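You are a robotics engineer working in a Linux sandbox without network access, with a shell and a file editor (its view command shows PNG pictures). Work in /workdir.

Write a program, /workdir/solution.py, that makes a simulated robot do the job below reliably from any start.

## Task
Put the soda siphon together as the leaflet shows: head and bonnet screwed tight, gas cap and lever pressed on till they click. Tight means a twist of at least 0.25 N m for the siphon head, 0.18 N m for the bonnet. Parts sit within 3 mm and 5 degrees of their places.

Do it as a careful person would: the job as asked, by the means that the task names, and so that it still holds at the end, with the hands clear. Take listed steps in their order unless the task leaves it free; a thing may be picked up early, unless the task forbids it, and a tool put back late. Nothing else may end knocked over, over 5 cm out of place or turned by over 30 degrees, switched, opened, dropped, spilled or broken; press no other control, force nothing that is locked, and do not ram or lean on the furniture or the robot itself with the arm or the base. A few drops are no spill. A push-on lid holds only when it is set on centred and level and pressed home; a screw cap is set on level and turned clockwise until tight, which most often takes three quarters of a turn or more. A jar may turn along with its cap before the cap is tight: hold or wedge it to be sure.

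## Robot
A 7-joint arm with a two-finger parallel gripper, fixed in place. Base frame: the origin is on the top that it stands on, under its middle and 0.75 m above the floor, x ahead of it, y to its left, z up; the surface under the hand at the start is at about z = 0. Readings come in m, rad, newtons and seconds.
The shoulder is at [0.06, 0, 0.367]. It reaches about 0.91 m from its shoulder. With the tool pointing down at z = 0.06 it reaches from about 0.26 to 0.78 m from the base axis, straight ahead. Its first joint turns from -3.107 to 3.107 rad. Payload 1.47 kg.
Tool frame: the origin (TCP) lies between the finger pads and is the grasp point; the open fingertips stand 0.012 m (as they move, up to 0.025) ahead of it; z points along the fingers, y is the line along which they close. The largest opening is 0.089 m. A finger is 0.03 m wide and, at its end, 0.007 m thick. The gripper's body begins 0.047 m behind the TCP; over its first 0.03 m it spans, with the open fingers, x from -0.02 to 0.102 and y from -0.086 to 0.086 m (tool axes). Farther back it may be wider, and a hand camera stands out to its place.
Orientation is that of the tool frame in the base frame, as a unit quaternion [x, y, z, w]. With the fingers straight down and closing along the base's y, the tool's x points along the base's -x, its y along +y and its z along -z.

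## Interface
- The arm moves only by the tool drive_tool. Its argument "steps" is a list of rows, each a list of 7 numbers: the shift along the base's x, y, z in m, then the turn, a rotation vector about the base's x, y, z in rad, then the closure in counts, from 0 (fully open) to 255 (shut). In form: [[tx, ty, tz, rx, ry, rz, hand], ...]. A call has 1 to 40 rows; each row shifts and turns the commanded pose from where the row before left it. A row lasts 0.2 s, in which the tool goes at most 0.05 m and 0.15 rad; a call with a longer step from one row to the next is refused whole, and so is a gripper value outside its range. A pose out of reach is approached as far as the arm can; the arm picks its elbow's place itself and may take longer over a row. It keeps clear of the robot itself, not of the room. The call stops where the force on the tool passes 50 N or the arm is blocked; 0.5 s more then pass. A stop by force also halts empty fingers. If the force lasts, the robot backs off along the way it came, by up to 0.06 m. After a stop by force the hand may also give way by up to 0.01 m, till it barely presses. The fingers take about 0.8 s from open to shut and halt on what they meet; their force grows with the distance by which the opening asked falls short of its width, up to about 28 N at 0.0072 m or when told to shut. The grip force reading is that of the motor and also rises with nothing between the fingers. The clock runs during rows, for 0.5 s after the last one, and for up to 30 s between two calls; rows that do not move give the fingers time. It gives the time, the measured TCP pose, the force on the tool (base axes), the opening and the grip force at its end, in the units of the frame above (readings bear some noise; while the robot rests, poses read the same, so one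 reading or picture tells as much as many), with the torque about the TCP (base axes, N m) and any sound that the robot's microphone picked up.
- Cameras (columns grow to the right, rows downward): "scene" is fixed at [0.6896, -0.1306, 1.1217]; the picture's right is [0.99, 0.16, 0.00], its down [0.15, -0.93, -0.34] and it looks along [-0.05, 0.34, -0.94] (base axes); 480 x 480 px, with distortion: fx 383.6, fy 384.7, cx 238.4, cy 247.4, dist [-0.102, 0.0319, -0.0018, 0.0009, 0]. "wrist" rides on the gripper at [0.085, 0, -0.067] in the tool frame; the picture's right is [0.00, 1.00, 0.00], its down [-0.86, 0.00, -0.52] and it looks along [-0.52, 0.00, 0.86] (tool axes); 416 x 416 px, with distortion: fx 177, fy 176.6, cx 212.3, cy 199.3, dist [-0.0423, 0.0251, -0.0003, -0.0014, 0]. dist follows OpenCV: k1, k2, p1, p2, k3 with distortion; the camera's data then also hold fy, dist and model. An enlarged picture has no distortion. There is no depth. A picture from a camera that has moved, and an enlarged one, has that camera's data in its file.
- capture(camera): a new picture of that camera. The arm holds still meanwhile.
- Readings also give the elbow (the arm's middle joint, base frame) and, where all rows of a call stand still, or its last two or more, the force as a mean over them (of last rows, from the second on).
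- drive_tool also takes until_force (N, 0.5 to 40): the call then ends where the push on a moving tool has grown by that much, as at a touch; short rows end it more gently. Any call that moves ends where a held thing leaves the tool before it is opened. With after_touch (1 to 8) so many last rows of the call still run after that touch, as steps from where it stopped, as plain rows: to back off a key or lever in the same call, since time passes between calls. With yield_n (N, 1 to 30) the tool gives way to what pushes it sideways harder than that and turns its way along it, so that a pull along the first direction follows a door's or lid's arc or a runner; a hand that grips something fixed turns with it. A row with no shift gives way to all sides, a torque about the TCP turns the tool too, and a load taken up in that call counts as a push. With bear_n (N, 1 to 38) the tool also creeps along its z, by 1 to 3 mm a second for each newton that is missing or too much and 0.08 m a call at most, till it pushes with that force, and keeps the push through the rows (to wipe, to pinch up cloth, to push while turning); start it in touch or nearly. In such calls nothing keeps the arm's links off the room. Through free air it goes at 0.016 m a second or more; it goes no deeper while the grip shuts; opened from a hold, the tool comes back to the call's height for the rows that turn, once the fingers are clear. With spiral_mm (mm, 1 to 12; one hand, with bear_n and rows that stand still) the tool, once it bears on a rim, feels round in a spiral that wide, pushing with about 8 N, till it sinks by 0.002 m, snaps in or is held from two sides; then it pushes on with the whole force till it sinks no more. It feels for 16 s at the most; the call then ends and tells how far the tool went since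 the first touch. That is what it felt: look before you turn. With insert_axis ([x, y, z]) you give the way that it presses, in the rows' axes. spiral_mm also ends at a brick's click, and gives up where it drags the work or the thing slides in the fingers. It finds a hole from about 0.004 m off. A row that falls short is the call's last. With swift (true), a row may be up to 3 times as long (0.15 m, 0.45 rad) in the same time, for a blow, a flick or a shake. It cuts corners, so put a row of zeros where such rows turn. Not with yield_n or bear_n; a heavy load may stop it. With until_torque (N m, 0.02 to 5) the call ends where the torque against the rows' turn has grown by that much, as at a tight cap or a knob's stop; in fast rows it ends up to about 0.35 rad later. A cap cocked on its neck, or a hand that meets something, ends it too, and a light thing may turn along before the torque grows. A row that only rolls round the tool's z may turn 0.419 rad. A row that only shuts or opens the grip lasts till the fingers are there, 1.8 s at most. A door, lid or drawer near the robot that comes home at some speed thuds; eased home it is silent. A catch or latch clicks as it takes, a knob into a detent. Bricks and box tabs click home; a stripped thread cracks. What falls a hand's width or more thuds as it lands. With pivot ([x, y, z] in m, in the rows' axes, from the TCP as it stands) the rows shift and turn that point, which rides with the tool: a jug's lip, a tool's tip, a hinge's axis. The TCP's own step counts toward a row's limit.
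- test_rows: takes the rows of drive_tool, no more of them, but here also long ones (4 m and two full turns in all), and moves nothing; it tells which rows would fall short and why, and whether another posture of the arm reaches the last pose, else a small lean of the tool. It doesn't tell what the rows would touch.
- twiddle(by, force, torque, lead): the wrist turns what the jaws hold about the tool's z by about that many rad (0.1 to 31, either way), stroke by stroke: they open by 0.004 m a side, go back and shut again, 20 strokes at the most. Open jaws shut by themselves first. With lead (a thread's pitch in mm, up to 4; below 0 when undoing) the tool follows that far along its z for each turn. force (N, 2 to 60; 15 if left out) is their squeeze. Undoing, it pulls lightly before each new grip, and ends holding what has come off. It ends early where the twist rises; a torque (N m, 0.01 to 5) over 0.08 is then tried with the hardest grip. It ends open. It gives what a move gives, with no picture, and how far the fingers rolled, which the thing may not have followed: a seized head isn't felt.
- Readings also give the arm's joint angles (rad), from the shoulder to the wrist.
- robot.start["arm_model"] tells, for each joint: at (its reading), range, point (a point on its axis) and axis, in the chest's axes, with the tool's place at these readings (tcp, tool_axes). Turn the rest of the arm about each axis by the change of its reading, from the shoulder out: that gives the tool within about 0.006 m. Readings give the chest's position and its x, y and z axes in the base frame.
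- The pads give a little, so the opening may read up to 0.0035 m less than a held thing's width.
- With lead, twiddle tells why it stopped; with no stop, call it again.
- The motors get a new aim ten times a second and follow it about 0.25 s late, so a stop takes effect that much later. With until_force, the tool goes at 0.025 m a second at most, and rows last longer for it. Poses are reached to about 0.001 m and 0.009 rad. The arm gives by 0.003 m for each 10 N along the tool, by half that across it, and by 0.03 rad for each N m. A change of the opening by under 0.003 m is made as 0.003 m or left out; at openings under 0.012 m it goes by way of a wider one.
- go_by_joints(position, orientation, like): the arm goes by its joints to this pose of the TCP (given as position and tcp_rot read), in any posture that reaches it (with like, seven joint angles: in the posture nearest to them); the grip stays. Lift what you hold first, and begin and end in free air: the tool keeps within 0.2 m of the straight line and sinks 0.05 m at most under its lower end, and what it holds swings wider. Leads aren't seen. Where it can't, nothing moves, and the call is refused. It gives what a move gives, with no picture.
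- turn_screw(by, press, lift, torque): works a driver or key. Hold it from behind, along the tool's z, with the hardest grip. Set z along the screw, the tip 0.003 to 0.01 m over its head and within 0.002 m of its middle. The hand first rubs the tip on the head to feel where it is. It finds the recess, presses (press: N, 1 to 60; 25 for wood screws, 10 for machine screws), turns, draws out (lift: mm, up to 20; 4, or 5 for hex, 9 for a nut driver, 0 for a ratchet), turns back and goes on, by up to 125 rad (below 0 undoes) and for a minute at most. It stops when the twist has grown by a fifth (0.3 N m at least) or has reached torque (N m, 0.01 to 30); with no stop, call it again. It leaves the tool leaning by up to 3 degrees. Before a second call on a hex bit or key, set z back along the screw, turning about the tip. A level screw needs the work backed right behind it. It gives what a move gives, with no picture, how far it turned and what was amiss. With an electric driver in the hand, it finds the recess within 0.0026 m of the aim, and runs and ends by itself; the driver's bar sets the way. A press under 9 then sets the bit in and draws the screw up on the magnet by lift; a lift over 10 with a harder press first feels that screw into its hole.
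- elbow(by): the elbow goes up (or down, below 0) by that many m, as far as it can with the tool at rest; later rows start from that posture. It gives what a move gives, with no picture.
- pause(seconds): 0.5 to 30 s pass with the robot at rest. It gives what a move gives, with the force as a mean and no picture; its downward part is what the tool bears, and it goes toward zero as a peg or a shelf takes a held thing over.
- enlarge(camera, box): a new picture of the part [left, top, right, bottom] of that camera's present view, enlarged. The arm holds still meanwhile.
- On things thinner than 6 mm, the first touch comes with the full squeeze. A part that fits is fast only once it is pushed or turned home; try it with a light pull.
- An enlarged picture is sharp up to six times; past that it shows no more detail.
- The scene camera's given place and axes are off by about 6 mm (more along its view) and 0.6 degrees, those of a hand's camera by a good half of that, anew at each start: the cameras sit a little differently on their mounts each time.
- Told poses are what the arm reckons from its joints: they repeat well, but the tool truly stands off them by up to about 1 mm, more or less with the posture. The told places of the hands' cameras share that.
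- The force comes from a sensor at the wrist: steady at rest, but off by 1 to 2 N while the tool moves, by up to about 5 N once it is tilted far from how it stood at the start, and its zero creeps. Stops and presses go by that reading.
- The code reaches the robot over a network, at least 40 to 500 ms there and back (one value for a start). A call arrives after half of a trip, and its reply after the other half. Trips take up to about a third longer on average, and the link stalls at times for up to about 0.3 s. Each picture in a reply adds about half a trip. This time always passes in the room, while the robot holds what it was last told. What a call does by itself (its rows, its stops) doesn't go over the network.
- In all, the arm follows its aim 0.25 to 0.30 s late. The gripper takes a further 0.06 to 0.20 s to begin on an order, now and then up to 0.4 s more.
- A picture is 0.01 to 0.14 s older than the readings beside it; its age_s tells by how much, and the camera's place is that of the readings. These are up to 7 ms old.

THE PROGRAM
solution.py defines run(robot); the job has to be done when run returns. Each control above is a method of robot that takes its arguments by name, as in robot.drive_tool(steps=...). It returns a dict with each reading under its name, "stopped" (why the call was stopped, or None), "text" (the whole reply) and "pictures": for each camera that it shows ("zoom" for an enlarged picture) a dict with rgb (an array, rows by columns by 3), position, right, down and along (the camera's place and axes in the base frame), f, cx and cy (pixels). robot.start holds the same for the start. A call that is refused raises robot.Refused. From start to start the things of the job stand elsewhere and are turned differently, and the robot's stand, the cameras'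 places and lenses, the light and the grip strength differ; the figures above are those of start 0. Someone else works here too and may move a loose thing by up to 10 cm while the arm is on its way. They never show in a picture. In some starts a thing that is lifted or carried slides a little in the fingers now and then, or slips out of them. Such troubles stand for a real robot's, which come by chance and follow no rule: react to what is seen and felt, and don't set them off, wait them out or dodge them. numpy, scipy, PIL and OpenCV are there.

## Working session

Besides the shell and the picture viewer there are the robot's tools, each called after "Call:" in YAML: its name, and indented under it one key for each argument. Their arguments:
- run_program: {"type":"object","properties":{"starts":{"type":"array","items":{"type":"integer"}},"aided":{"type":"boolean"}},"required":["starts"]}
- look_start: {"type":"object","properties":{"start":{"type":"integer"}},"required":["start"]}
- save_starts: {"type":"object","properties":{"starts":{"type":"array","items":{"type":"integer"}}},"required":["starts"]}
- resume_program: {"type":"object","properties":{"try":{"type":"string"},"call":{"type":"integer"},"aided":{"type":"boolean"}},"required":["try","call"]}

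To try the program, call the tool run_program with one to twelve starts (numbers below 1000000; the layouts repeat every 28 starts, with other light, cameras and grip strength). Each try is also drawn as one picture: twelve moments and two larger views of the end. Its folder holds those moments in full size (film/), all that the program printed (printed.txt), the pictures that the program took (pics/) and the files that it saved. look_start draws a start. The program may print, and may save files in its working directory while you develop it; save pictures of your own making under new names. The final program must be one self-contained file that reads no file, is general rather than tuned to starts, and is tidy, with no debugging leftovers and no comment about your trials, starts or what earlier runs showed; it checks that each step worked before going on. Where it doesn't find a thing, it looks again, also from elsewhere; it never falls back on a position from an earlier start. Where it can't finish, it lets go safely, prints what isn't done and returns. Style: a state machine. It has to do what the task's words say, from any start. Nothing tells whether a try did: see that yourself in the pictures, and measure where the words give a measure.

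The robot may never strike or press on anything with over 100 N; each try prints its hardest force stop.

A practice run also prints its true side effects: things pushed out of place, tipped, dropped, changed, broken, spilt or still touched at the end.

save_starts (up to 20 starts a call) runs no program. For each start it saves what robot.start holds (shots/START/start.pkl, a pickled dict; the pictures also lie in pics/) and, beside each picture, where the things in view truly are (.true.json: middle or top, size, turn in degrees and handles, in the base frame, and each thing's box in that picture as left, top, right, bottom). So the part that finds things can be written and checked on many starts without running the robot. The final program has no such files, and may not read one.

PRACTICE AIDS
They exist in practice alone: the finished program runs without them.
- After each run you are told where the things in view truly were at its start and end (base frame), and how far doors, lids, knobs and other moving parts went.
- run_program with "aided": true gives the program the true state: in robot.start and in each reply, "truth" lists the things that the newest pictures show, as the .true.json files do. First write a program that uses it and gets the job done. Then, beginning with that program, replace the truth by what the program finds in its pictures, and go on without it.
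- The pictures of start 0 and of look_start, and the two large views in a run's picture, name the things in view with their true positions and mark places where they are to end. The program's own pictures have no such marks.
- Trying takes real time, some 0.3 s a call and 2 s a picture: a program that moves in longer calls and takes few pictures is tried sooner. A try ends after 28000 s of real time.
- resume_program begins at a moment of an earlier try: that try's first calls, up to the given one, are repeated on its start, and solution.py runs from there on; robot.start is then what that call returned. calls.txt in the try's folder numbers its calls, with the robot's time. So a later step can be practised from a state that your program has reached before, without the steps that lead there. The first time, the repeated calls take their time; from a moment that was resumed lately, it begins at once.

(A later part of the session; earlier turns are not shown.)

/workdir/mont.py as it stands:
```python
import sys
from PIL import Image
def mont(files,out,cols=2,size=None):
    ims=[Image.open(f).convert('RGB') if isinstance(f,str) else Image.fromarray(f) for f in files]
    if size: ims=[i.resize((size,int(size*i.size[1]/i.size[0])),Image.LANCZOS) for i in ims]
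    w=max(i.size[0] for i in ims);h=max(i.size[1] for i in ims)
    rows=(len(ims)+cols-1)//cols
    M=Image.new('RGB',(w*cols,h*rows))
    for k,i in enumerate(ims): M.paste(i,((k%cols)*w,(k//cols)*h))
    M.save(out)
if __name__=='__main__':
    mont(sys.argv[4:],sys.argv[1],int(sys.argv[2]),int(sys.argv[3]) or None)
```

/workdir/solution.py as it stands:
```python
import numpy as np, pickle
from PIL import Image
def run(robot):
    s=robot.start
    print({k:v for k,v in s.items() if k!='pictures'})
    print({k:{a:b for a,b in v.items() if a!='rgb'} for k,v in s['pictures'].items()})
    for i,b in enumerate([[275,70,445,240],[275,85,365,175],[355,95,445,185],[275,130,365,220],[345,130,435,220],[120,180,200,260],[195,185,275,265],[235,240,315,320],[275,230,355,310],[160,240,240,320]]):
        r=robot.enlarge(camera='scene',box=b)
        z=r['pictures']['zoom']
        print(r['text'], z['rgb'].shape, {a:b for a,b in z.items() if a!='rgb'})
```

View /workdir/v/a.png

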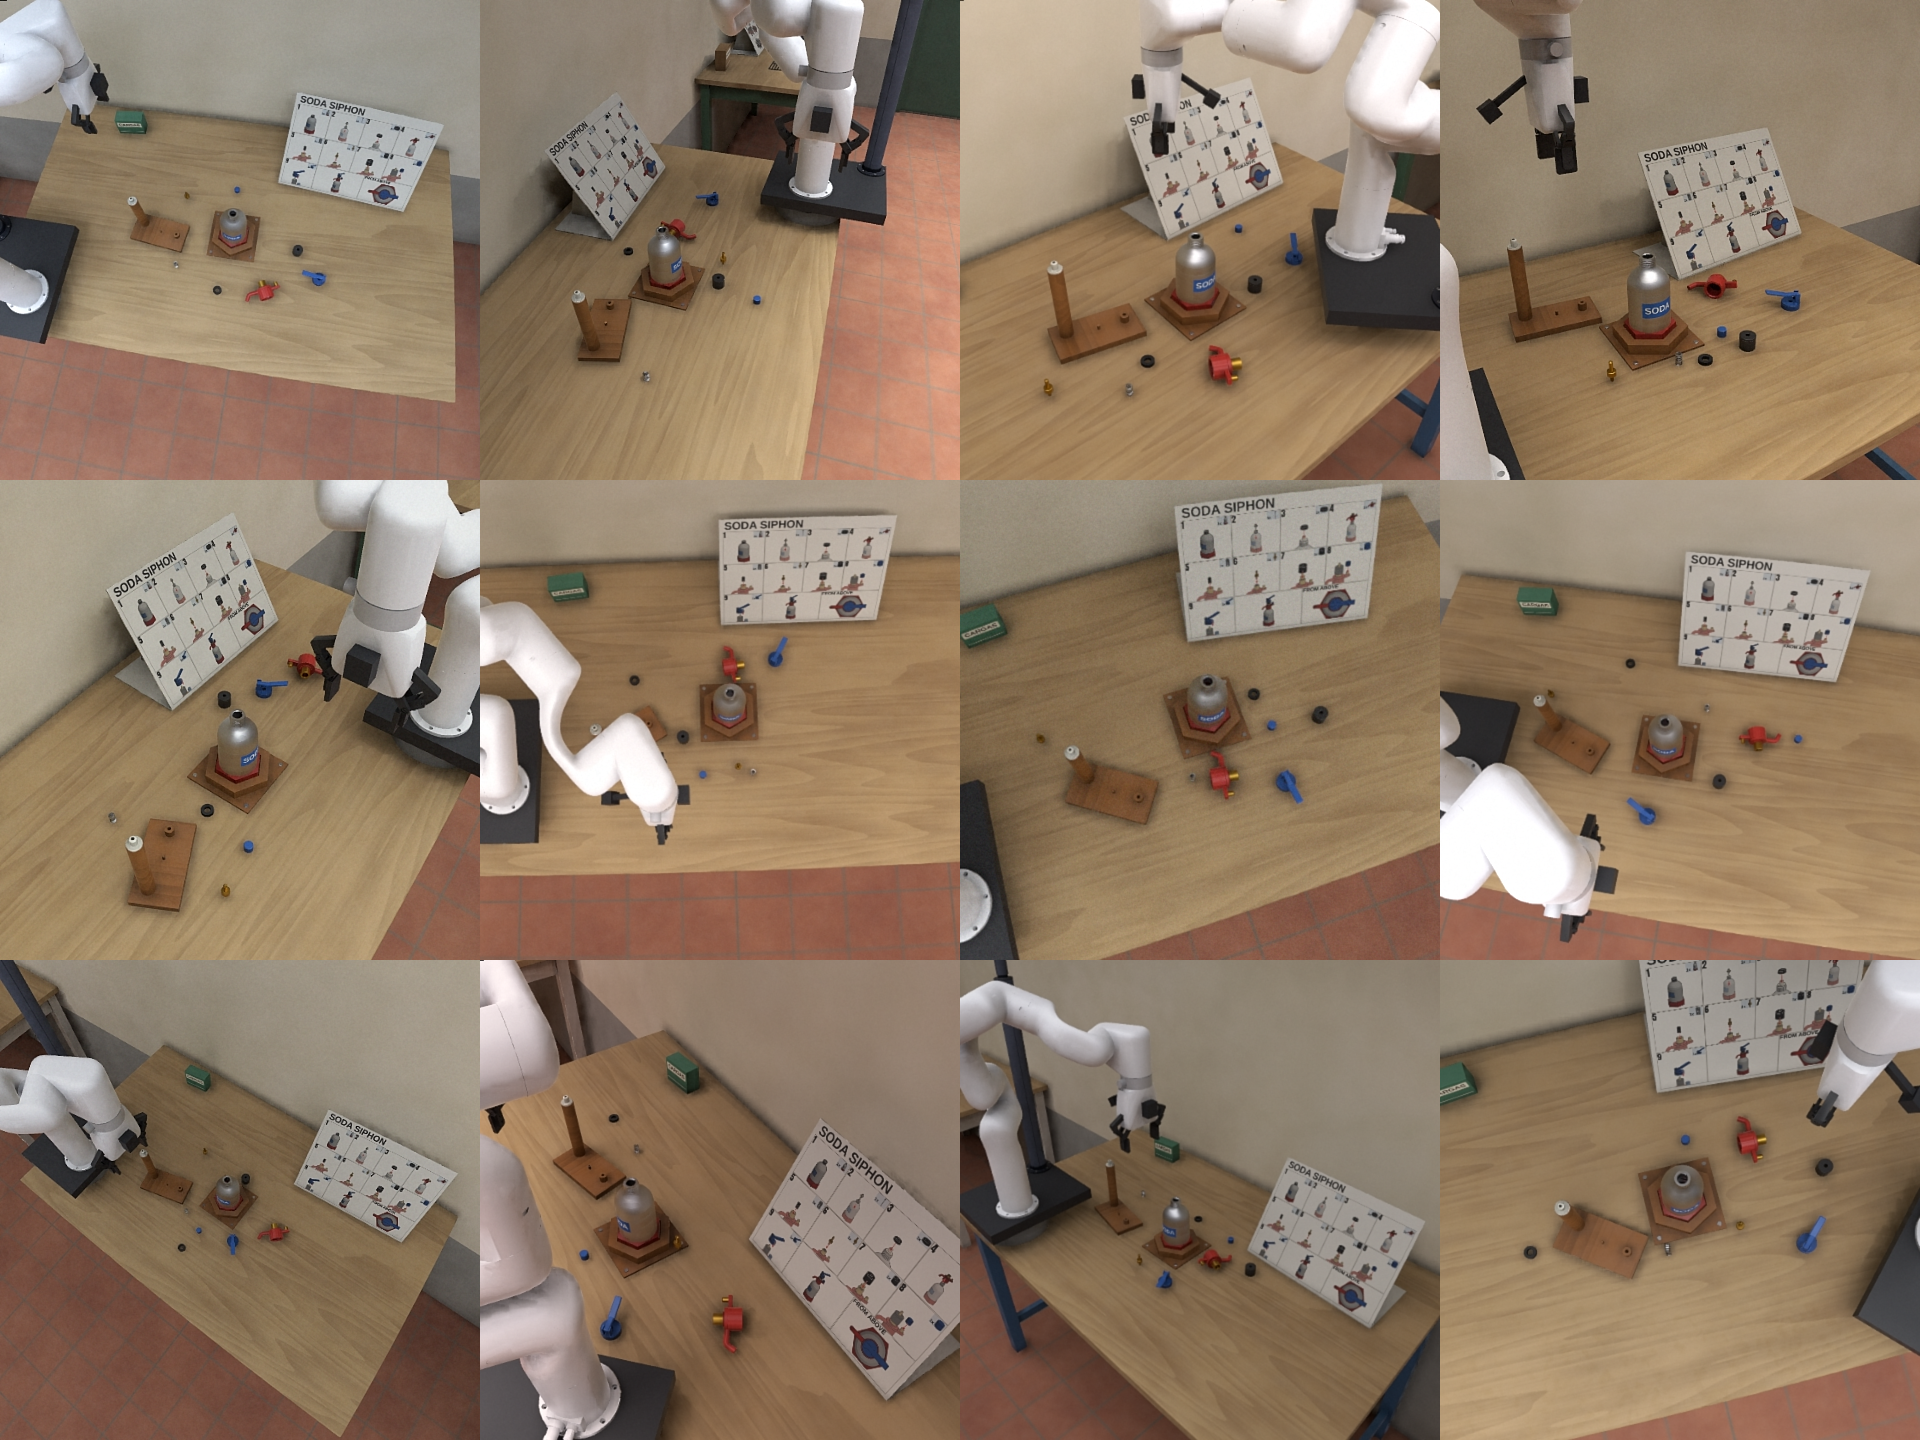

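View /workdir/v/b.png

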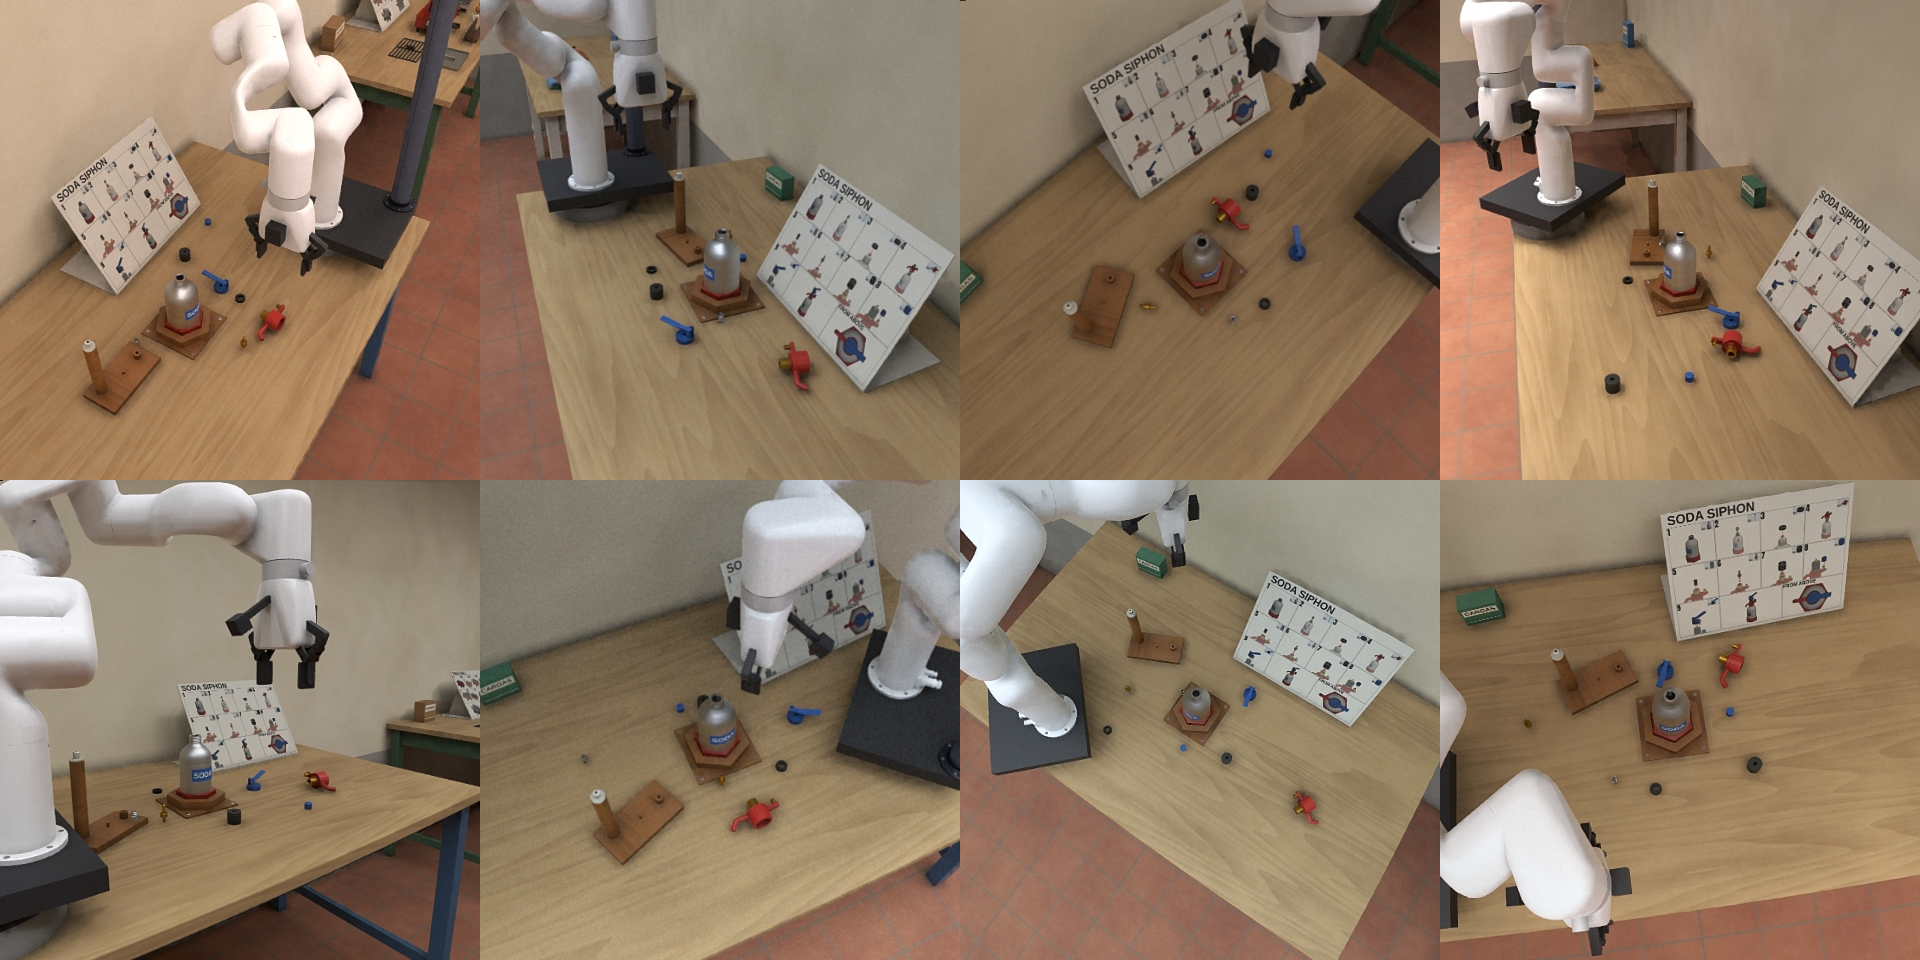

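```bash
cd /workdir
cat > xlib.py <<'E'
import numpy as np, pickle, time
from scipy.spatial.transform import Rotation as Rot
np.set_printoptions(precision=4,suppress=True,linewidth=150)
UP=np.array([0,0,1.])
def unit(v): v=np.asarray(v,float); return v/np.linalg.norm(v)
def rz(a): return Rot.from_rotvec([0,0,a]).as_matrix()
def ry(a): return Rot.from_rotvec([0,a,0]).as_matrix()
def toolR(yaw,tilt=0):
    # yaw: heading the camera looks to (tool -x); tilt>0: fingers point along heading
    return rz(yaw)@ry(-tilt)@np.diag([-1.,1,-1])
class X:
    def __init__(s,robot):
        s.r=robot; s.st=robot.start; s.hand=0; s.pics=[]; s.truth={}
        s.note(robot.start)
    def note(s,r):
        if 'position' in r: s.st=r
        for t in r.get('truth',[]) or []: s.truth[t['name']]=t
        return r
    @property
    def p(s): return np.array(s.st['position'])
    @property
    def R(s): return Rot.from_quat(s.st['tcp_rot']).as_matrix()
    def rows(s,p,R=None,hand=None,step=0.045,turn=0.14,rv=None):
        if hand is not None: s.hand=hand
        d=np.array(p)-s.p
        if rv is None: rv=np.zeros(3) if R is None else Rot.from_matrix(R@s.R.T).as_rotvec()
        n=max(1,int(np.ceil(max(np.linalg.norm(d)/step,np.linalg.norm(rv)/turn))))
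        return [[*map(float,d/n),*map(float,np.array(rv)/n),s.hand]]*n
    def drive(s,rows,**k):
        for i in range(0,len(rows),40):
            r=s.note(s.r.drive_tool(steps=rows[i:i+40],**k))
            if r['stopped']: print('STOPPED',r['stopped']); break
        return r
    def go(s,p,R=None,hand=None,step=0.045,turn=0.14,rv=None,**k):
        r=s.drive(s.rows(p,R,hand,step,turn,rv),**k)
        return r
    def grip(s,hand):
        s.hand=hand; return s.drive([[0,0,0,0,0,0,hand]])
    def keep(s,c,tag):
        s.pics.append(dict(c,tag=tag,p=s.p,R=s.R,opening=s.st['opening'],q=s.st['joint angles'],truth=dict(s.truth)))
    def cap(s,cam='wrist',tag=''):
        r=s.note(s.r.capture(camera=cam)); c=r['pictures'][cam]; s.keep(c,tag); return c
    def wcam(s):
        c=s.r.start['pictures']['wrist']; R0=Rot.from_quat(s.r.start['tcp_rot']).as_matrix(); p0=np.array(s.r.start['position'])
        A=s.R@R0.T
        return dict(c,position=s.p+A@(c['position']-p0),right=A@c['right'],down=A@c['down'],along=A@c['along'])
    def zoom(s,P,rad,cam='wrist',tag=''):
        import cv2
        c=s.wcam() if cam=='wrist' else s.r.start['pictures']['scene']
        v=np.array([c['right'],c['down'],c['along']])@(np.array(P)-c['position'])
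        K=np.array([[c['f'],0,c['cx']],[0,c['fy'],c['cy']],[0,0,1]])
        u=cv2.projectPoints(v[None],np.zeros(3),np.zeros(3),K,np.array(c['dist']))[0].ravel()
        W=c['rgb'].shape[0]; h=min(max(c['f']*rad/v[2],W/12),W/2)
        u=np.clip(u,h,W-h)
        r=s.note(s.r.enlarge(camera=cam,box=[int(u[0]-h),int(u[1]-h),int(u[0]+h),int(u[1]+h)]))
        z=r['pictures']['zoom']; s.keep(z,tag); return z
    def save(s,n='pics.pkl'): pickle.dump(s.pics,open(n,'wb'))
    def show(s,t=''):
        r=s.st; print(t,'t',r['time'],'p',r['position'],'F',r['contact_force'],'T',r['ft_torque'],'open',r['opening'],r['grip_force'],'q',r['joint angles'],'|',r['stopped'])
E
cat > e1.py <<'E'
def run(robot):
    x=X(robot); t0=time.time()
    r=robot.test_rows(steps=x.rows([0.858,0.196,0.03],toolR(0),step=1)); print(r)
    r=robot.test_rows(steps=x.rows([0.18,0.0,0.03],toolR(0),step=1)); print(r)
    r=robot.test_rows(steps=x.rows([0.5,0.0,0.03],toolR(0),step=1)); print(r)
    r=x.go([0.4,0.2,0.35],toolR(0)); print(r['text'],r.keys(),r['pictures'].keys(),time.time()-t0)
    r=x.go(x.p+[0,0,0.001]); print(r['text'],time.time()-t0)
    for i in range(3): x.drive([[0,0,0,0,0,0,0]]); x.show()
    for h in (40,80,120,160,200,230,255,0):
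        x.grip(h); x.show(h)
        x.zoom(x.p+[0,0,-0.005],0.06,tag='fing')
    r=robot.capture(camera='wrist'); print(r.keys(), r['text'],time.time()-t0)
    x.save()
E
cat xlib.py e1.py > solution.py
```

```text
(no output)
```

Call:
run_program:
  starts: [0]
  aided: true

```text
start 0: the program ran to its end; ended at 17 s after 25 calls; force stops 0; side effects: none; picture: runs/003_start0/film.png
truly, at the start (base frame, m): riser tube middle [0.315, 0.29, 0.101], turned -7.0 degrees; neck seal middle [0.579, 0.115, 0.004], turned 138.0 degrees; valve spring middle [0.441, 0.172, 0.011], turned -113.0 degrees; valve pin middle [0.429, 0.402, 0.021], turned 144.0 degrees; siphon head middle [0.71, 0.13, 0.02], turned -153.0 degrees; bonnet middle [0.802, 0.273, 0.014], turned -157.0 degrees; gas cap middle [0.585, 0.454, 0.008], turned -168.0 degrees; soda lever middle [0.858, 0.196, 0.02], turned 85.0 degrees; peg board middle [0.368, 0.269, 0.084], turned -7.0 degrees; gas cartridge box middle [0.18, 0.645, 0.036], turned 6.0 degrees
truly, at the end (base frame, m): riser tube middle [0.315, 0.29, 0.101], turned -7.0 degrees; neck seal middle [0.579, 0.115, 0.004], turned 138.0 degrees; valve spring middle [0.441, 0.172, 0.011], turned -113.0 degrees; valve pin middle [0.429, 0.402, 0.021], turned 144.0 degrees; siphon head middle [0.71, 0.13, 0.02], turned -153.0 degrees; bonnet middle [0.802, 0.273, 0.014], turned -157.0 degrees; gas cap middle [0.585, 0.454, 0.008], turned -168.0 degrees; soda lever middle [0.858, 0.196, 0.02], turned 85.0 degrees; peg board middle [0.368, 0.269, 0.084], turned -7.0 degrees; siphon bottle middle [0.6, 0.295, 0.088], turned 0.0 degrees
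_keys(['stopped', 'text', 'time', 'position', 'tcp_rot', 'contact_force', 'ft_torque', 'opening', 'grip_force', 'joint angles', 'elbow', "joints allow a turn about the tool's z of", 'chest position', 'chest axes', 'truth', 'pictures']) dict_keys([]) 1.8914546966552734
time: 4.3
position: [0.3996, 0.1995, 0.3507]
tcp_rot: [0.001, 1.0, 0.0, 0.0]
contact_force: [0.0, -0.2, 0.1]
ft_torque: [0.03, -0.01, 0.0]
opening: 0.0888
grip_force: 0.0
joint angles: [0.742, -0.274, -0.192, 2.25, -0.056, 1.162, -2.56]
elbow: [0.0449, -0.0271, 0.6629]
joints allow a turn about the tool's z of: [5.76, -0.524]
chest position: [-0.0002, 0.0001, 0.3669]
chest axes: [[1.0, 0.0, 0.0], [0.0, 1.0, 0.0], [0.0, 0.0, 1.0]] 2.556835889816284
 t 5.2 p [0.3996, 0.1996, 0.3507] F [-0.1, -0.1, -0.1] T [0.0, -0.01, 0.0] open 0.0888 0.1 q [0.742, -0.274, -0.192, 2.25, -0.056, 1.162, -2.56] | None
 t 6.0 p [0.3996, 0.1996, 0.3507] F [0.1, -0.1, -0.2] T [0.01, 0.01, 0.0] open 0.0888 0.1 q [0.742, -0.274, -0.192, 2.25, -0.056, 1.162, -2.56] | None
 t 6.8 p [0.3996, 0.1996, 0.3507] F [-0.2, -0.3, 0.1] T [0.04, -0.04, 0.0] open 0.0888 0.1 q [0.742, -0.274, -0.192, 2.25, -0.056, 1.162, -2.56] | None
40 t 7.8 p [0.3996, 0.1996, 0.3507] F [-0.2, -0.2, 0.0] T [0.03, -0.04, 0.0] open 0.0747 0.1 q [0.742, -0.274, -0.192, 2.25, -0.056, 1.162, -2.56] | None
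80 t 9.2 p [0.3996, 0.1996, 0.3506] F [-0.1, -0.4, 0.1] T [0.04, -0.01, 0.0] open 0.0607 0.1 q [0.742, -0.274, -0.192, 2.25, -0.056, 1.162, -2.56] | None
120 t 10.2 p [0.3996, 0.1996, 0.3506] F [-0.1, -0.2, -0.1] T [0.01, -0.01, 0.0] open 0.0467 0.0 q [0.742, -0.274, -0.192, 2.25, -0.056, 1.162, -2.56] | None
160 t 11.5 p [0.3996, 0.1996, 0.3505] F [0.1, -0.3, 0.1] T [0.04, 0.01, -0.01] open 0.0329 0.0 q [0.742, -0.274, -0.192, 2.25, -0.056, 1.162, -2.56] | None
200 t 12.6 p [0.3996, 0.1996, 0.3505] F [-0.3, -0.2, 0.0] T [0.02, -0.04, 0.0] open 0.0189 0.0 q [0.742, -0.274, -0.192, 2.25, -0.056, 1.162, -2.56] | None
230 t 13.7 p [0.3993, 0.1995, 0.3515] F [0.0, -0.3, 0.2] T [0.04, 0.0, 0.0] open 0.008 0.0 q [0.742, -0.274, -0.192, 2.248, -0.056, 1.164, -2.56] | None
255 t 14.8 p [0.3993, 0.1995, 0.3515] F [0.1, -0.2, 0.3] T [0.02, 0.0, 0.0] open 0.0 22.2 q [0.742, -0.274, -0.192, 2.248, -0.056, 1.164, -2.56] | None
0 t 16.5 p [0.3993, 0.1995, 0.3513] F [-0.1, -0.3, -0.1] T [0.04, -0.01, 0.0] open 0.0888 0.0 q [0.742, -0.274, -0.192, 2.248, -0.056, 1.164, -2.56] | None
dict_keys(['stopped', 'text', 'taken', 'truth', 'pictures']) taken 12.541261672973633
```

```bash
cd /workdir; D=$(ls -d runs/* | tail -1); ls $D $D/pics; cat $D/printed.txt | cut -c1-900
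```

```text
runs/003_start0:
calls.txt
film
film.png
pics
pics.pkl
printed.txt
solution.py

runs/003_start0/pics:
000_scene.json
000_scene.png
000_wrist.json
000_wrist.png
011_zoom.json
011_zoom.png
013_zoom.json
013_zoom.png
016_zoom.json
016_zoom.png
018_zoom.json
018_zoom.png
020_zoom.json
020_zoom.png
022_zoom.json
022_zoom.png
024_zoom.json
024_zoom.png
027_zoom.json
027_zoom.png
028_wrist.json
028_wrist.png
{'stopped': None, 'text': 'would fall short: row 1 (row 1: the arm is stretched; short by 0.136 m and 0.0 rad; no clear posture reaches the last pose from here)', 'would fall short': 'row 1 (row 1: the arm is stretched; short by 0.136 m and 0.0 rad; no clear posture reaches the last pose from here)', 'truth': [{'name': 'riser tube', 'centre': [0.315, 0.29, 0.101], 'size': [0.026, 0.026, 0.166], 'yaw': -7.0, 'tilt': 0, 'foot_top_z': [0.018, 0.184]}, {'name': 'neck seal', 'centre': [0.579, 0.115, 0.004], 'size': [0.026, 0.026, 0.008], 'yaw': 138.0, 'tilt': 0, 'foot_top_z': [0.0, 0.008]}, {'name': 'valve spring', 'centre': [0.441, 0.172, 0.011], 'size': [0.012, 0.012, 0.022], 'yaw': -113.0, 'tilt': 0, 'foot_top_z': [0.0, 0.022]}, {'name': 'valve pin', 'centre': [0.429, 0.402, 0.021], 'size': [0.016, 0.016, 0.042], 'yaw': 144.0, 'tilt': 0, 'foot_top_z': [0.0, 0.042]}, {'name': 'siphon head',
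{'stopped': None, 'text': 'would fall short: row 1 (row 1: joint 4 at its end (1 is at the shoulder); short by 0.15 m and 0.0 rad; no clear posture reaches the last pose from here)', 'would fall short': 'row 1 (row 1: joint 4 at its end (1 is at the shoulder); short by 0.15 m and 0.0 rad; no clear posture reaches the last pose from here)', 'truth': [{'name': 'riser tube', 'centre': [0.315, 0.29, 0.101], 'size': [0.026, 0.026, 0.166], 'yaw': -7.0, 'tilt': 0, 'foot_top_z': [0.018, 0.184]}, {'name': 'neck seal', 'centre': [0.579, 0.115, 0.004], 'size': [0.026, 0.026, 0.008], 'yaw': 138.0, 'tilt': 0, 'foot_top_z': [0.0, 0.008]}, {'name': 'valve spring', 'centre': [0.441, 0.172, 0.011], 'size': [0.012, 0.012, 0.022], 'yaw': -113.0, 'tilt': 0, 'foot_top_z': [0.0, 0.022]}, {'name': 'valve pin', 'centre': [0.429, 0.402, 0.021], 'size': [0.016, 0.016, 0.042], 'yaw': 144.0, 'tilt': 0, 'foot_top_z'
{'stopped': None, 'text': 'every row is in reach', 'every row is in reach': '', 'truth': [{'name': 'riser tube', 'centre': [0.315, 0.29, 0.101], 'size': [0.026, 0.026, 0.166], 'yaw': -7.0, 'tilt': 0, 'foot_top_z': [0.018, 0.184]}, {'name': 'neck seal', 'centre': [0.579, 0.115, 0.004], 'size': [0.026, 0.026, 0.008], 'yaw': 138.0, 'tilt': 0, 'foot_top_z': [0.0, 0.008]}, {'name': 'valve spring', 'centre': [0.441, 0.172, 0.011], 'size': [0.012, 0.012, 0.022], 'yaw': -113.0, 'tilt': 0, 'foot_top_z': [0.0, 0.022]}, {'name': 'valve pin', 'centre': [0.429, 0.402, 0.021], 'size': [0.016, 0.016, 0.042], 'yaw': 144.0, 'tilt': 0, 'foot_top_z': [0.0, 0.042]}, {'name': 'siphon head', 'centre': [0.71, 0.13, 0.02], 'size': [0.044, 0.11, 0.054], 'yaw': -153.0, 'tilt': 90, 'foot_top_z': [-0.012, 0.052]}, {'name': 'bonnet', 'centre': [0.802, 0.273, 0.014], 'size': [0.031, 0.031, 0.027], 'yaw': -157.0, 'til
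time: 2.8
position: [0.3991, 0.2005, 0.3497]
tcp_rot: [0.0, 1.0, 0.0, 0.0]
contact_force: [0.1, 0.0, 0.2]
ft_torque: [0.0, 0.02, 0.0]
opening: 0.0888
grip_force: 0.0
joint angles: [0.744, -0.272, -0.19, 2.251, -0.056, 1.159, -2.559]
elbow: [0.0449, -0.0271, 0.6629]
joints allow a turn about the tool's z of: [5.76, -0.524]
chest position: [-0.0002, 0.0001, 0.3669]
chest axes: [[1.0, 0.0, 0.0], [0.0, 1.0, 0.0], [0.0, 0.0, 1.0]] dict_keys(['stopped', 'text', 'time', 'position', 'tcp_rot', 'contact_force', 'ft_torque', 'opening', 'grip_force', 'joint angles', 'elbow', "joints allow a turn about the tool's z of", 'chest position', 'chest axes', 'truth', 'pictures']) dict_keys([]) 1.8914546966552734
time: 4.3
position: [0.3996, 0.1995, 0.3507]
tcp_rot: [0.001, 1.0, 0.0, 0.0]
contact_force: [0.0, -0.2, 0.1]
ft_torque: [0.03, -0.01, 0.0]
opening: 0.0888
grip_force: 0.0
joint angles: [0.742, -0.274, -0.192, 2.25, -0.056, 1.162, -2.56]
elbow: [0.0449, -0.0271, 0.6629]
joints allow a turn about the tool's z of: [5.76, -0.524]
chest position: [-0.0002, 0.0001, 0.3669]
chest axes: [[1.0, 0.0, 0.0], [0.0, 1.0, 0.0], [0.0, 0.0, 1.0]] 2.556835889816284
 t 5.2 p [0.3996, 0.1996, 0.3507] F [-0.1, -0.1, -0.1] T [0.0, -0.01, 0.0] open 0.0888 0.1 q [0.742, -0.274, -0.192, 2.25, -0.056, 1.162, -2.56] | None
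 t 6.0 p [0.3996, 0.1996, 0.3507] F [0.1, -0.1, -0.2] T [0.01, 0.01, 0.0] open 0.0888 0.1 q [0.742, -0.274, -0.192, 2.25, -0.056, 1.162, -2.56] | None
 t 6.8 p [0.3996, 0.1996, 0.3507] F [-0.2, -0.3, 0.1] T [0.04, -0.04, 0.0] open 0.0888 0.1 q [0.742, -0.274, -0.192, 2.25, -0.056, 1.162, -2.56] | None
40 t 7.8 p [0.3996, 0.1996, 0.3507] F [-0.2, -0.2, 0.0] T [0.03, -0.04, 0.0] open 0.0747 0.1 q [0.742, -0.274, -0.192, 2.25, -0.056, 1.162, -2.56] | None
80 t 9.2 p [0.3996, 0.1996, 0.3506] F [-0.1, -0.4, 0.1] T [0.04, -0.01, 0.0] open 0.0607 0.1 q [0.742, -0.274, -0.192, 2.25, -0.056, 1.162, -2.56] | None
120 t 10.2 p [0.3996, 0.1996, 0.3506] F [-0.1, -0.2, -0.1] T [0.01, -0.01, 0.0] open 0.0467 0.0 q [0.742, -0.274, -0.192, 2.25, -0.056, 1.162, -2.56] | None
160 t 11.5 p [0.3996, 0.1996, 0.3505] F [0.1, -0.3, 0.1] T [0.04, 0.01, -0.01] open 0.0329 0.0 q [0.742, -0.274, -0.192, 2.25, -0.056, 1.162, -2.56] | None
200 t 12.6 p [0.3996, 0.1996, 0.3505] F [-0.3, -0.2, 0.0] T [0.02, -0.04, 0.0] open 0.0189 0.0 q [0.742, -0.274, -0.192, 2.25, -0.056, 1.162, -2.56] | None
230 t 13.7 p [0.3993, 0.1995, 0.3515] F [0.0, -0.3, 0.2] T [0.04, 0.0, 0.0] open 0.008 0.0 q [0.742, -0.274, -0.192, 2.248, -0.056, 1.164, -2.56] | None
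255 t 14.8 p [0.3993, 0.1995, 0.3515] F [0.1, -0.2, 0.3] T [0.02, 0.0, 0.0] open 0.0 22.2 q [0.742, -0.274, -0.192, 2.248, -0.056, 1.164, -2.56] | None
0 t 16.5 p [0.3993, 0.1995, 0.3513] F [-0.1, -0.3, -0.1] T [0.04, -0.01, 0.0] open 0.0888 0.0 q [0.742, -0.274, -0.192, 2.248, -0.056, 1.164, -2.56] | None
dict_keys(['stopped', 'text', 'taken', 'truth', 'pictures']) taken 12.541261672973633
```

```bash
cd /workdir; cat >> xlib.py <<'E'
R0=np.diag([1.,-1,-1])
def wrap(a): return (a+np.pi)%(2*np.pi)-np.pi
def split(p,R):
    az=np.arctan2(p[1],p[0]); L=rz(-az)@R; z=L[:,2]
    ax=np.cross(-UP,z); n=np.linalg.norm(ax); sw=ax/n*np.arctan2(n,-z[2]) if n>1e-9 else np.zeros(3)
    T=R0.T@Rot.from_rotvec(-sw).as_matrix()@L
    return np.array([az,np.hypot(p[0],p[1]),p[2],sw[0],sw[1],np.arctan2(T[1,0],T[0,0])])
def join(c):
    return np.array([c[1]*np.cos(c[0]),c[1]*np.sin(c[0]),c[2]]), rz(c[0])@Rot.from_rotvec([c[3],c[4],0]).as_matrix()@R0@rz(c[5])
def travel(x,p,R,hand=None):
    if hand is not None: x.hand=hand
    a=split(x.p,x.R); b=split(p,R)
    for n in range(1,200):
        P=[join(a+(b-a)*i/n) for i in range(n+1)]
        rows=[[*map(float,q[0]-o[0]),*map(float,Rot.from_matrix(q[1]@o[1].T).as_rotvec()),x.hand] for o,q in zip(P,P[1:])]
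        A=np.array(rows)
        if np.linalg.norm(A[:,:3],axis=1).max()<0.048 and np.linalg.norm(A[:,3:6],axis=1).max()<0.145: break
    return x.drive(rows)
def twistR(p,tw,out=0,side=0):
    return join(np.array([np.arctan2(p[1],p[0]),1,0,side,-out,tw]))[1]
E
cat > e2.py <<'E'
def run(robot):
    x=X(robot)
    x.cap('scene')
    T={'siphon head':([0.473,-0.002,0.02],0.065),'soda lever':([0.269,0.108,0.02],0.05),'bonnet':([0.313,-0.028,0.014],.03),'gas cap':([0.586,0.068,0.008],.03),'valve pin':([0.4,0.167,0.021],.03),'valve spring':([0.498,0.281,0.006],.03),'bottle':([0.527,0.18,0.165],.03),'riser tube':([0.676,0.332,0.175],.03)}
    for n,(P,rad) in T.items():
        P=np.array(P)
        x.go([*x.p[:2],0.26])
        high=n in('valve pin','valve spring')
        for k,tw in enumerate((-2.4,-0.8,0.8,2.4)):
            p=P+[0,0,0.06]
            if high: p[2]=0.24
            if n=='soda lever': p[:2]*=1.05; p[2]=0.13
            if n=='bonnet': p[2]=0.13
            if n=='gas cap': p[2]=0.24
            if k==0: travel(x,[*p[:2],0.26],twistR(p,tw))
            travel(x,p,twistR(p,tw)); x.show(n)
            x.zoom(P,rad,tag=n)
        x.zoom(P,rad,cam='scene',tag=n+' scene')
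    x.save()
E
cat xlib.py e2.py > solution.py
```

```text
(no output)
```

Call:
run_program:
  starts: [11]
  aided: true

```text
start 11: the program ran to its end; ended at 179 s after 89 calls; force stops 0; side effects: none; picture: runs/004_start11/film.png
truly, at the start (base frame, m): riser tube middle [0.676, 0.332, 0.101], turned -170.0 degrees; neck seal middle [0.729, 0.429, 0.004], turned 33.0 degrees; valve spring middle [0.498, 0.281, 0.006], turned -137.0 degrees; valve pin middle [0.4, 0.167, 0.021], turned 2.0 degrees; siphon head middle [0.473, -0.002, 0.02], turned -46.0 degrees; bonnet middle [0.313, -0.028, 0.014], turned 164.0 degrees; gas cap middle [0.586, 0.068, 0.008], turned 29.0 degrees; soda lever middle [0.269, 0.108, 0.02], turned -180.0 degrees; siphon bottle middle [0.527, 0.18, 0.088], turned -135.0 degrees; leaflet middle [0.598, -0.202, 0.133], turned -139.0 degrees
truly, at the end (base frame, m): riser tube middle [0.676, 0.332, 0.101], turned -170.0 degrees; neck seal middle [0.729, 0.429, 0.004], turned 33.0 degrees; valve spring middle [0.498, 0.281, 0.006], turned -137.0 degrees; valve pin middle [0.4, 0.167, 0.021], turned 2.0 degrees; siphon head middle [0.473, -0.002, 0.02], turned -46.0 degrees; bonnet middle [0.313, -0.028, 0.014], turned 164.0 degrees; gas cap middle [0.586, 0.068, 0.008], turned 29.0 degrees; soda lever middle [0.269, 0.108, 0.02], turned -180.0 degrees; peg board middle [0.619, 0.337, 0.084], turned -170.0 degrees; siphon bottle middle [0.527, 0.18, 0.088], turned -135.0 degrees
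27, 2.492, 0.307, 0.852, -2.576] | None
valve pin t 106.6 p [0.4004, 0.1667, 0.2398] F [-0.4, -0.1, -0.1] T [0.02, -0.02, -0.01] open 0.0889 0.0 q [2.396, 0.45, -1.974, 2.477, 0.529, 0.922, -1.154] | None
valve pin t 110.6 p [0.4006, 0.167, 0.2401] F [-0.1, -0.1, 0.2] T [0.02, -0.02, 0.0] open 0.0889 0.0 q [2.257, 0.616, -1.871, 2.452, 0.709, 1.026, 0.311] | None
valve pin t 114.6 p [0.4001, 0.1668, 0.2399] F [-0.2, 0.2, -0.1] T [-0.02, -0.03, 0.01] open 0.0889 0.1 q [2.264, 0.613, -1.874, 2.456, 0.705, 1.023, 1.913] | None
valve spring t 126.0 p [0.4969, 0.2816, 0.2396] F [-0.4, -0.1, 0.1] T [0.01, -0.04, 0.01] open 0.0889 0.0 q [2.616, -0.696, -1.841, 1.93, -0.756, 1.121, -1.834] | None
valve spring t 130.0 p [0.499, 0.2803, 0.2398] F [-0.2, 0.1, -0.2] T [-0.01, -0.03, 0.01] open 0.0889 0.0 q [2.796, -0.466, -2.122, 1.948, -0.475, 0.991, -0.41] | None
valve spring t 133.8 p [0.4978, 0.2818, 0.2392] F [0.0, 0.1, 0.0] T [-0.01, 0.01, 0.01] open 0.0889 0.0 q [2.803, -0.461, -2.128, 1.953, -0.464, 0.984, 1.183] | None
valve spring t 137.8 p [0.4978, 0.28, 0.2404] F [-0.3, 0.0, -0.1] T [0.02, -0.03, 0.01] open 0.0889 0.1 q [2.838, -0.426, -2.178, 1.958, -0.419, 0.97, 2.744] | None
bottle t 149.0 p [0.5269, 0.1807, 0.2244] F [-0.2, 0.0, 0.2] T [0.0, -0.02, 0.01] open 0.0889 0.0 q [2.299, -1.108, -1.566, 1.977, -1.138, 1.398, -1.627] | None
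bottle t 152.9 p [0.5271, 0.1792, 0.2248] F [-0.2, 0.0, 0.0] T [0.0, -0.03, 0.01] open 0.0889 0.1 q [2.309, -0.885, -1.689, 1.995, -0.956, 1.223, -0.124] | None
bottle t 157.0 p [0.527, 0.1799, 0.2246] F [-0.3, 0.0, 0.2] T [0.0, -0.04, 0.01] open 0.0889 0.1 q [2.384, -0.616, -1.874, 2.026, -0.698, 1.031, 1.323] | None
bottle t 161.0 p [0.5268, 0.18, 0.2247] F [-0.5, 0.0, 0.2] T [0.01, -0.08, 0.01] open 0.0889 0.1 q [2.574, -0.408, -2.133, 2.047, -0.438, 0.923, 2.756] | None
riser tube t 171.8 p [0.6592, 0.3092, 0.2592] F [-0.3, -0.1, 0.2] T [0.02, -0.04, 0.01] open 0.0889 0.1 q [3.063, -1.292, -1.616, 0.974, -1.311, 1.693, -1.34] | None
riser tube t 173.6 p [0.6597, 0.3097, 0.2579] F [-0.3, -0.3, 0.0] T [0.04, -0.05, 0.01] open 0.0889 0.0 q [3.054, -1.292, -1.618, 0.99, -1.311, 1.679, -1.281] | None
riser tube t 175.7 p [0.6609, 0.3092, 0.2564] F [-0.2, 0.0, 0.2] T [0.0, -0.02, 0.01] open 0.0889 0.1 q [3.053, -1.332, -1.548, 0.988, -1.384, 1.714, -1.133] | None
riser tube t 177.9 p [0.6628, 0.3086, 0.2551] F [-0.3, 0.1, 0.1] T [-0.02, -0.03, 0.01] open 0.0889 0.1 q [3.061, -1.325, -1.567, 0.972, -1.37, 1.705, -0.846] | None
```

```bash
cd /workdir; D=$(ls -d runs/* | tail -1); cat > pm.py <<'E'
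import sys,pickle,glob
from mont import mont
# pm.py run a b cols size
D=glob.glob('runs/%03d_*'%int(sys.argv[1]))[0]
P=pickle.load(open(D+'/pics.pkl','rb'))
a,b=int(sys.argv[2]),int(sys.argv[3])
print([(i,p['tag']) for i,p in enumerate(P)][a:b])
mont([p['rgb'] for p in P[a:b]],'v/a.png',int(sys.argv[4]),int(sys.argv[5]) if len(sys.argv)>5 else 400)
E
python3 pm.py 4 1 21 5 390; cp v/a.png v/b.png; python3 pm.py 4 21 41 5 390
```

```text
[(1, 'siphon head'), (2, 'siphon head'), (3, 'siphon head'), (4, 'siphon head'), (5, 'siphon head scene'), (6, 'soda lever'), (7, 'soda lever'), (8, 'soda lever'), (9, 'soda lever'), (10, 'soda lever scene'), (11, 'bonnet'), (12, 'bonnet'), (13, 'bonnet'), (14, 'bonnet'), (15, 'bonnet scene'), (16, 'gas cap'), (17, 'gas cap'), (18, 'gas cap'), (19, 'gas cap'), (20, 'gas cap scene')]
[(21, 'valve pin'), (22, 'valve pin'), (23, 'valve pin'), (24, 'valve pin'), (25, 'valve pin scene'), (26, 'valve spring'), (27, 'valve spring'), (28, 'valve spring'), (29, 'valve spring'), (30, 'valve spring scene'), (31, 'bottle'), (32, 'bottle'), (33, 'bottle'), (34, 'bottle'), (35, 'bottle scene'), (36, 'riser tube'), (37, 'riser tube'), (38, 'riser tube'), (39, 'riser tube'), (40, 'riser tube scene')]
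```

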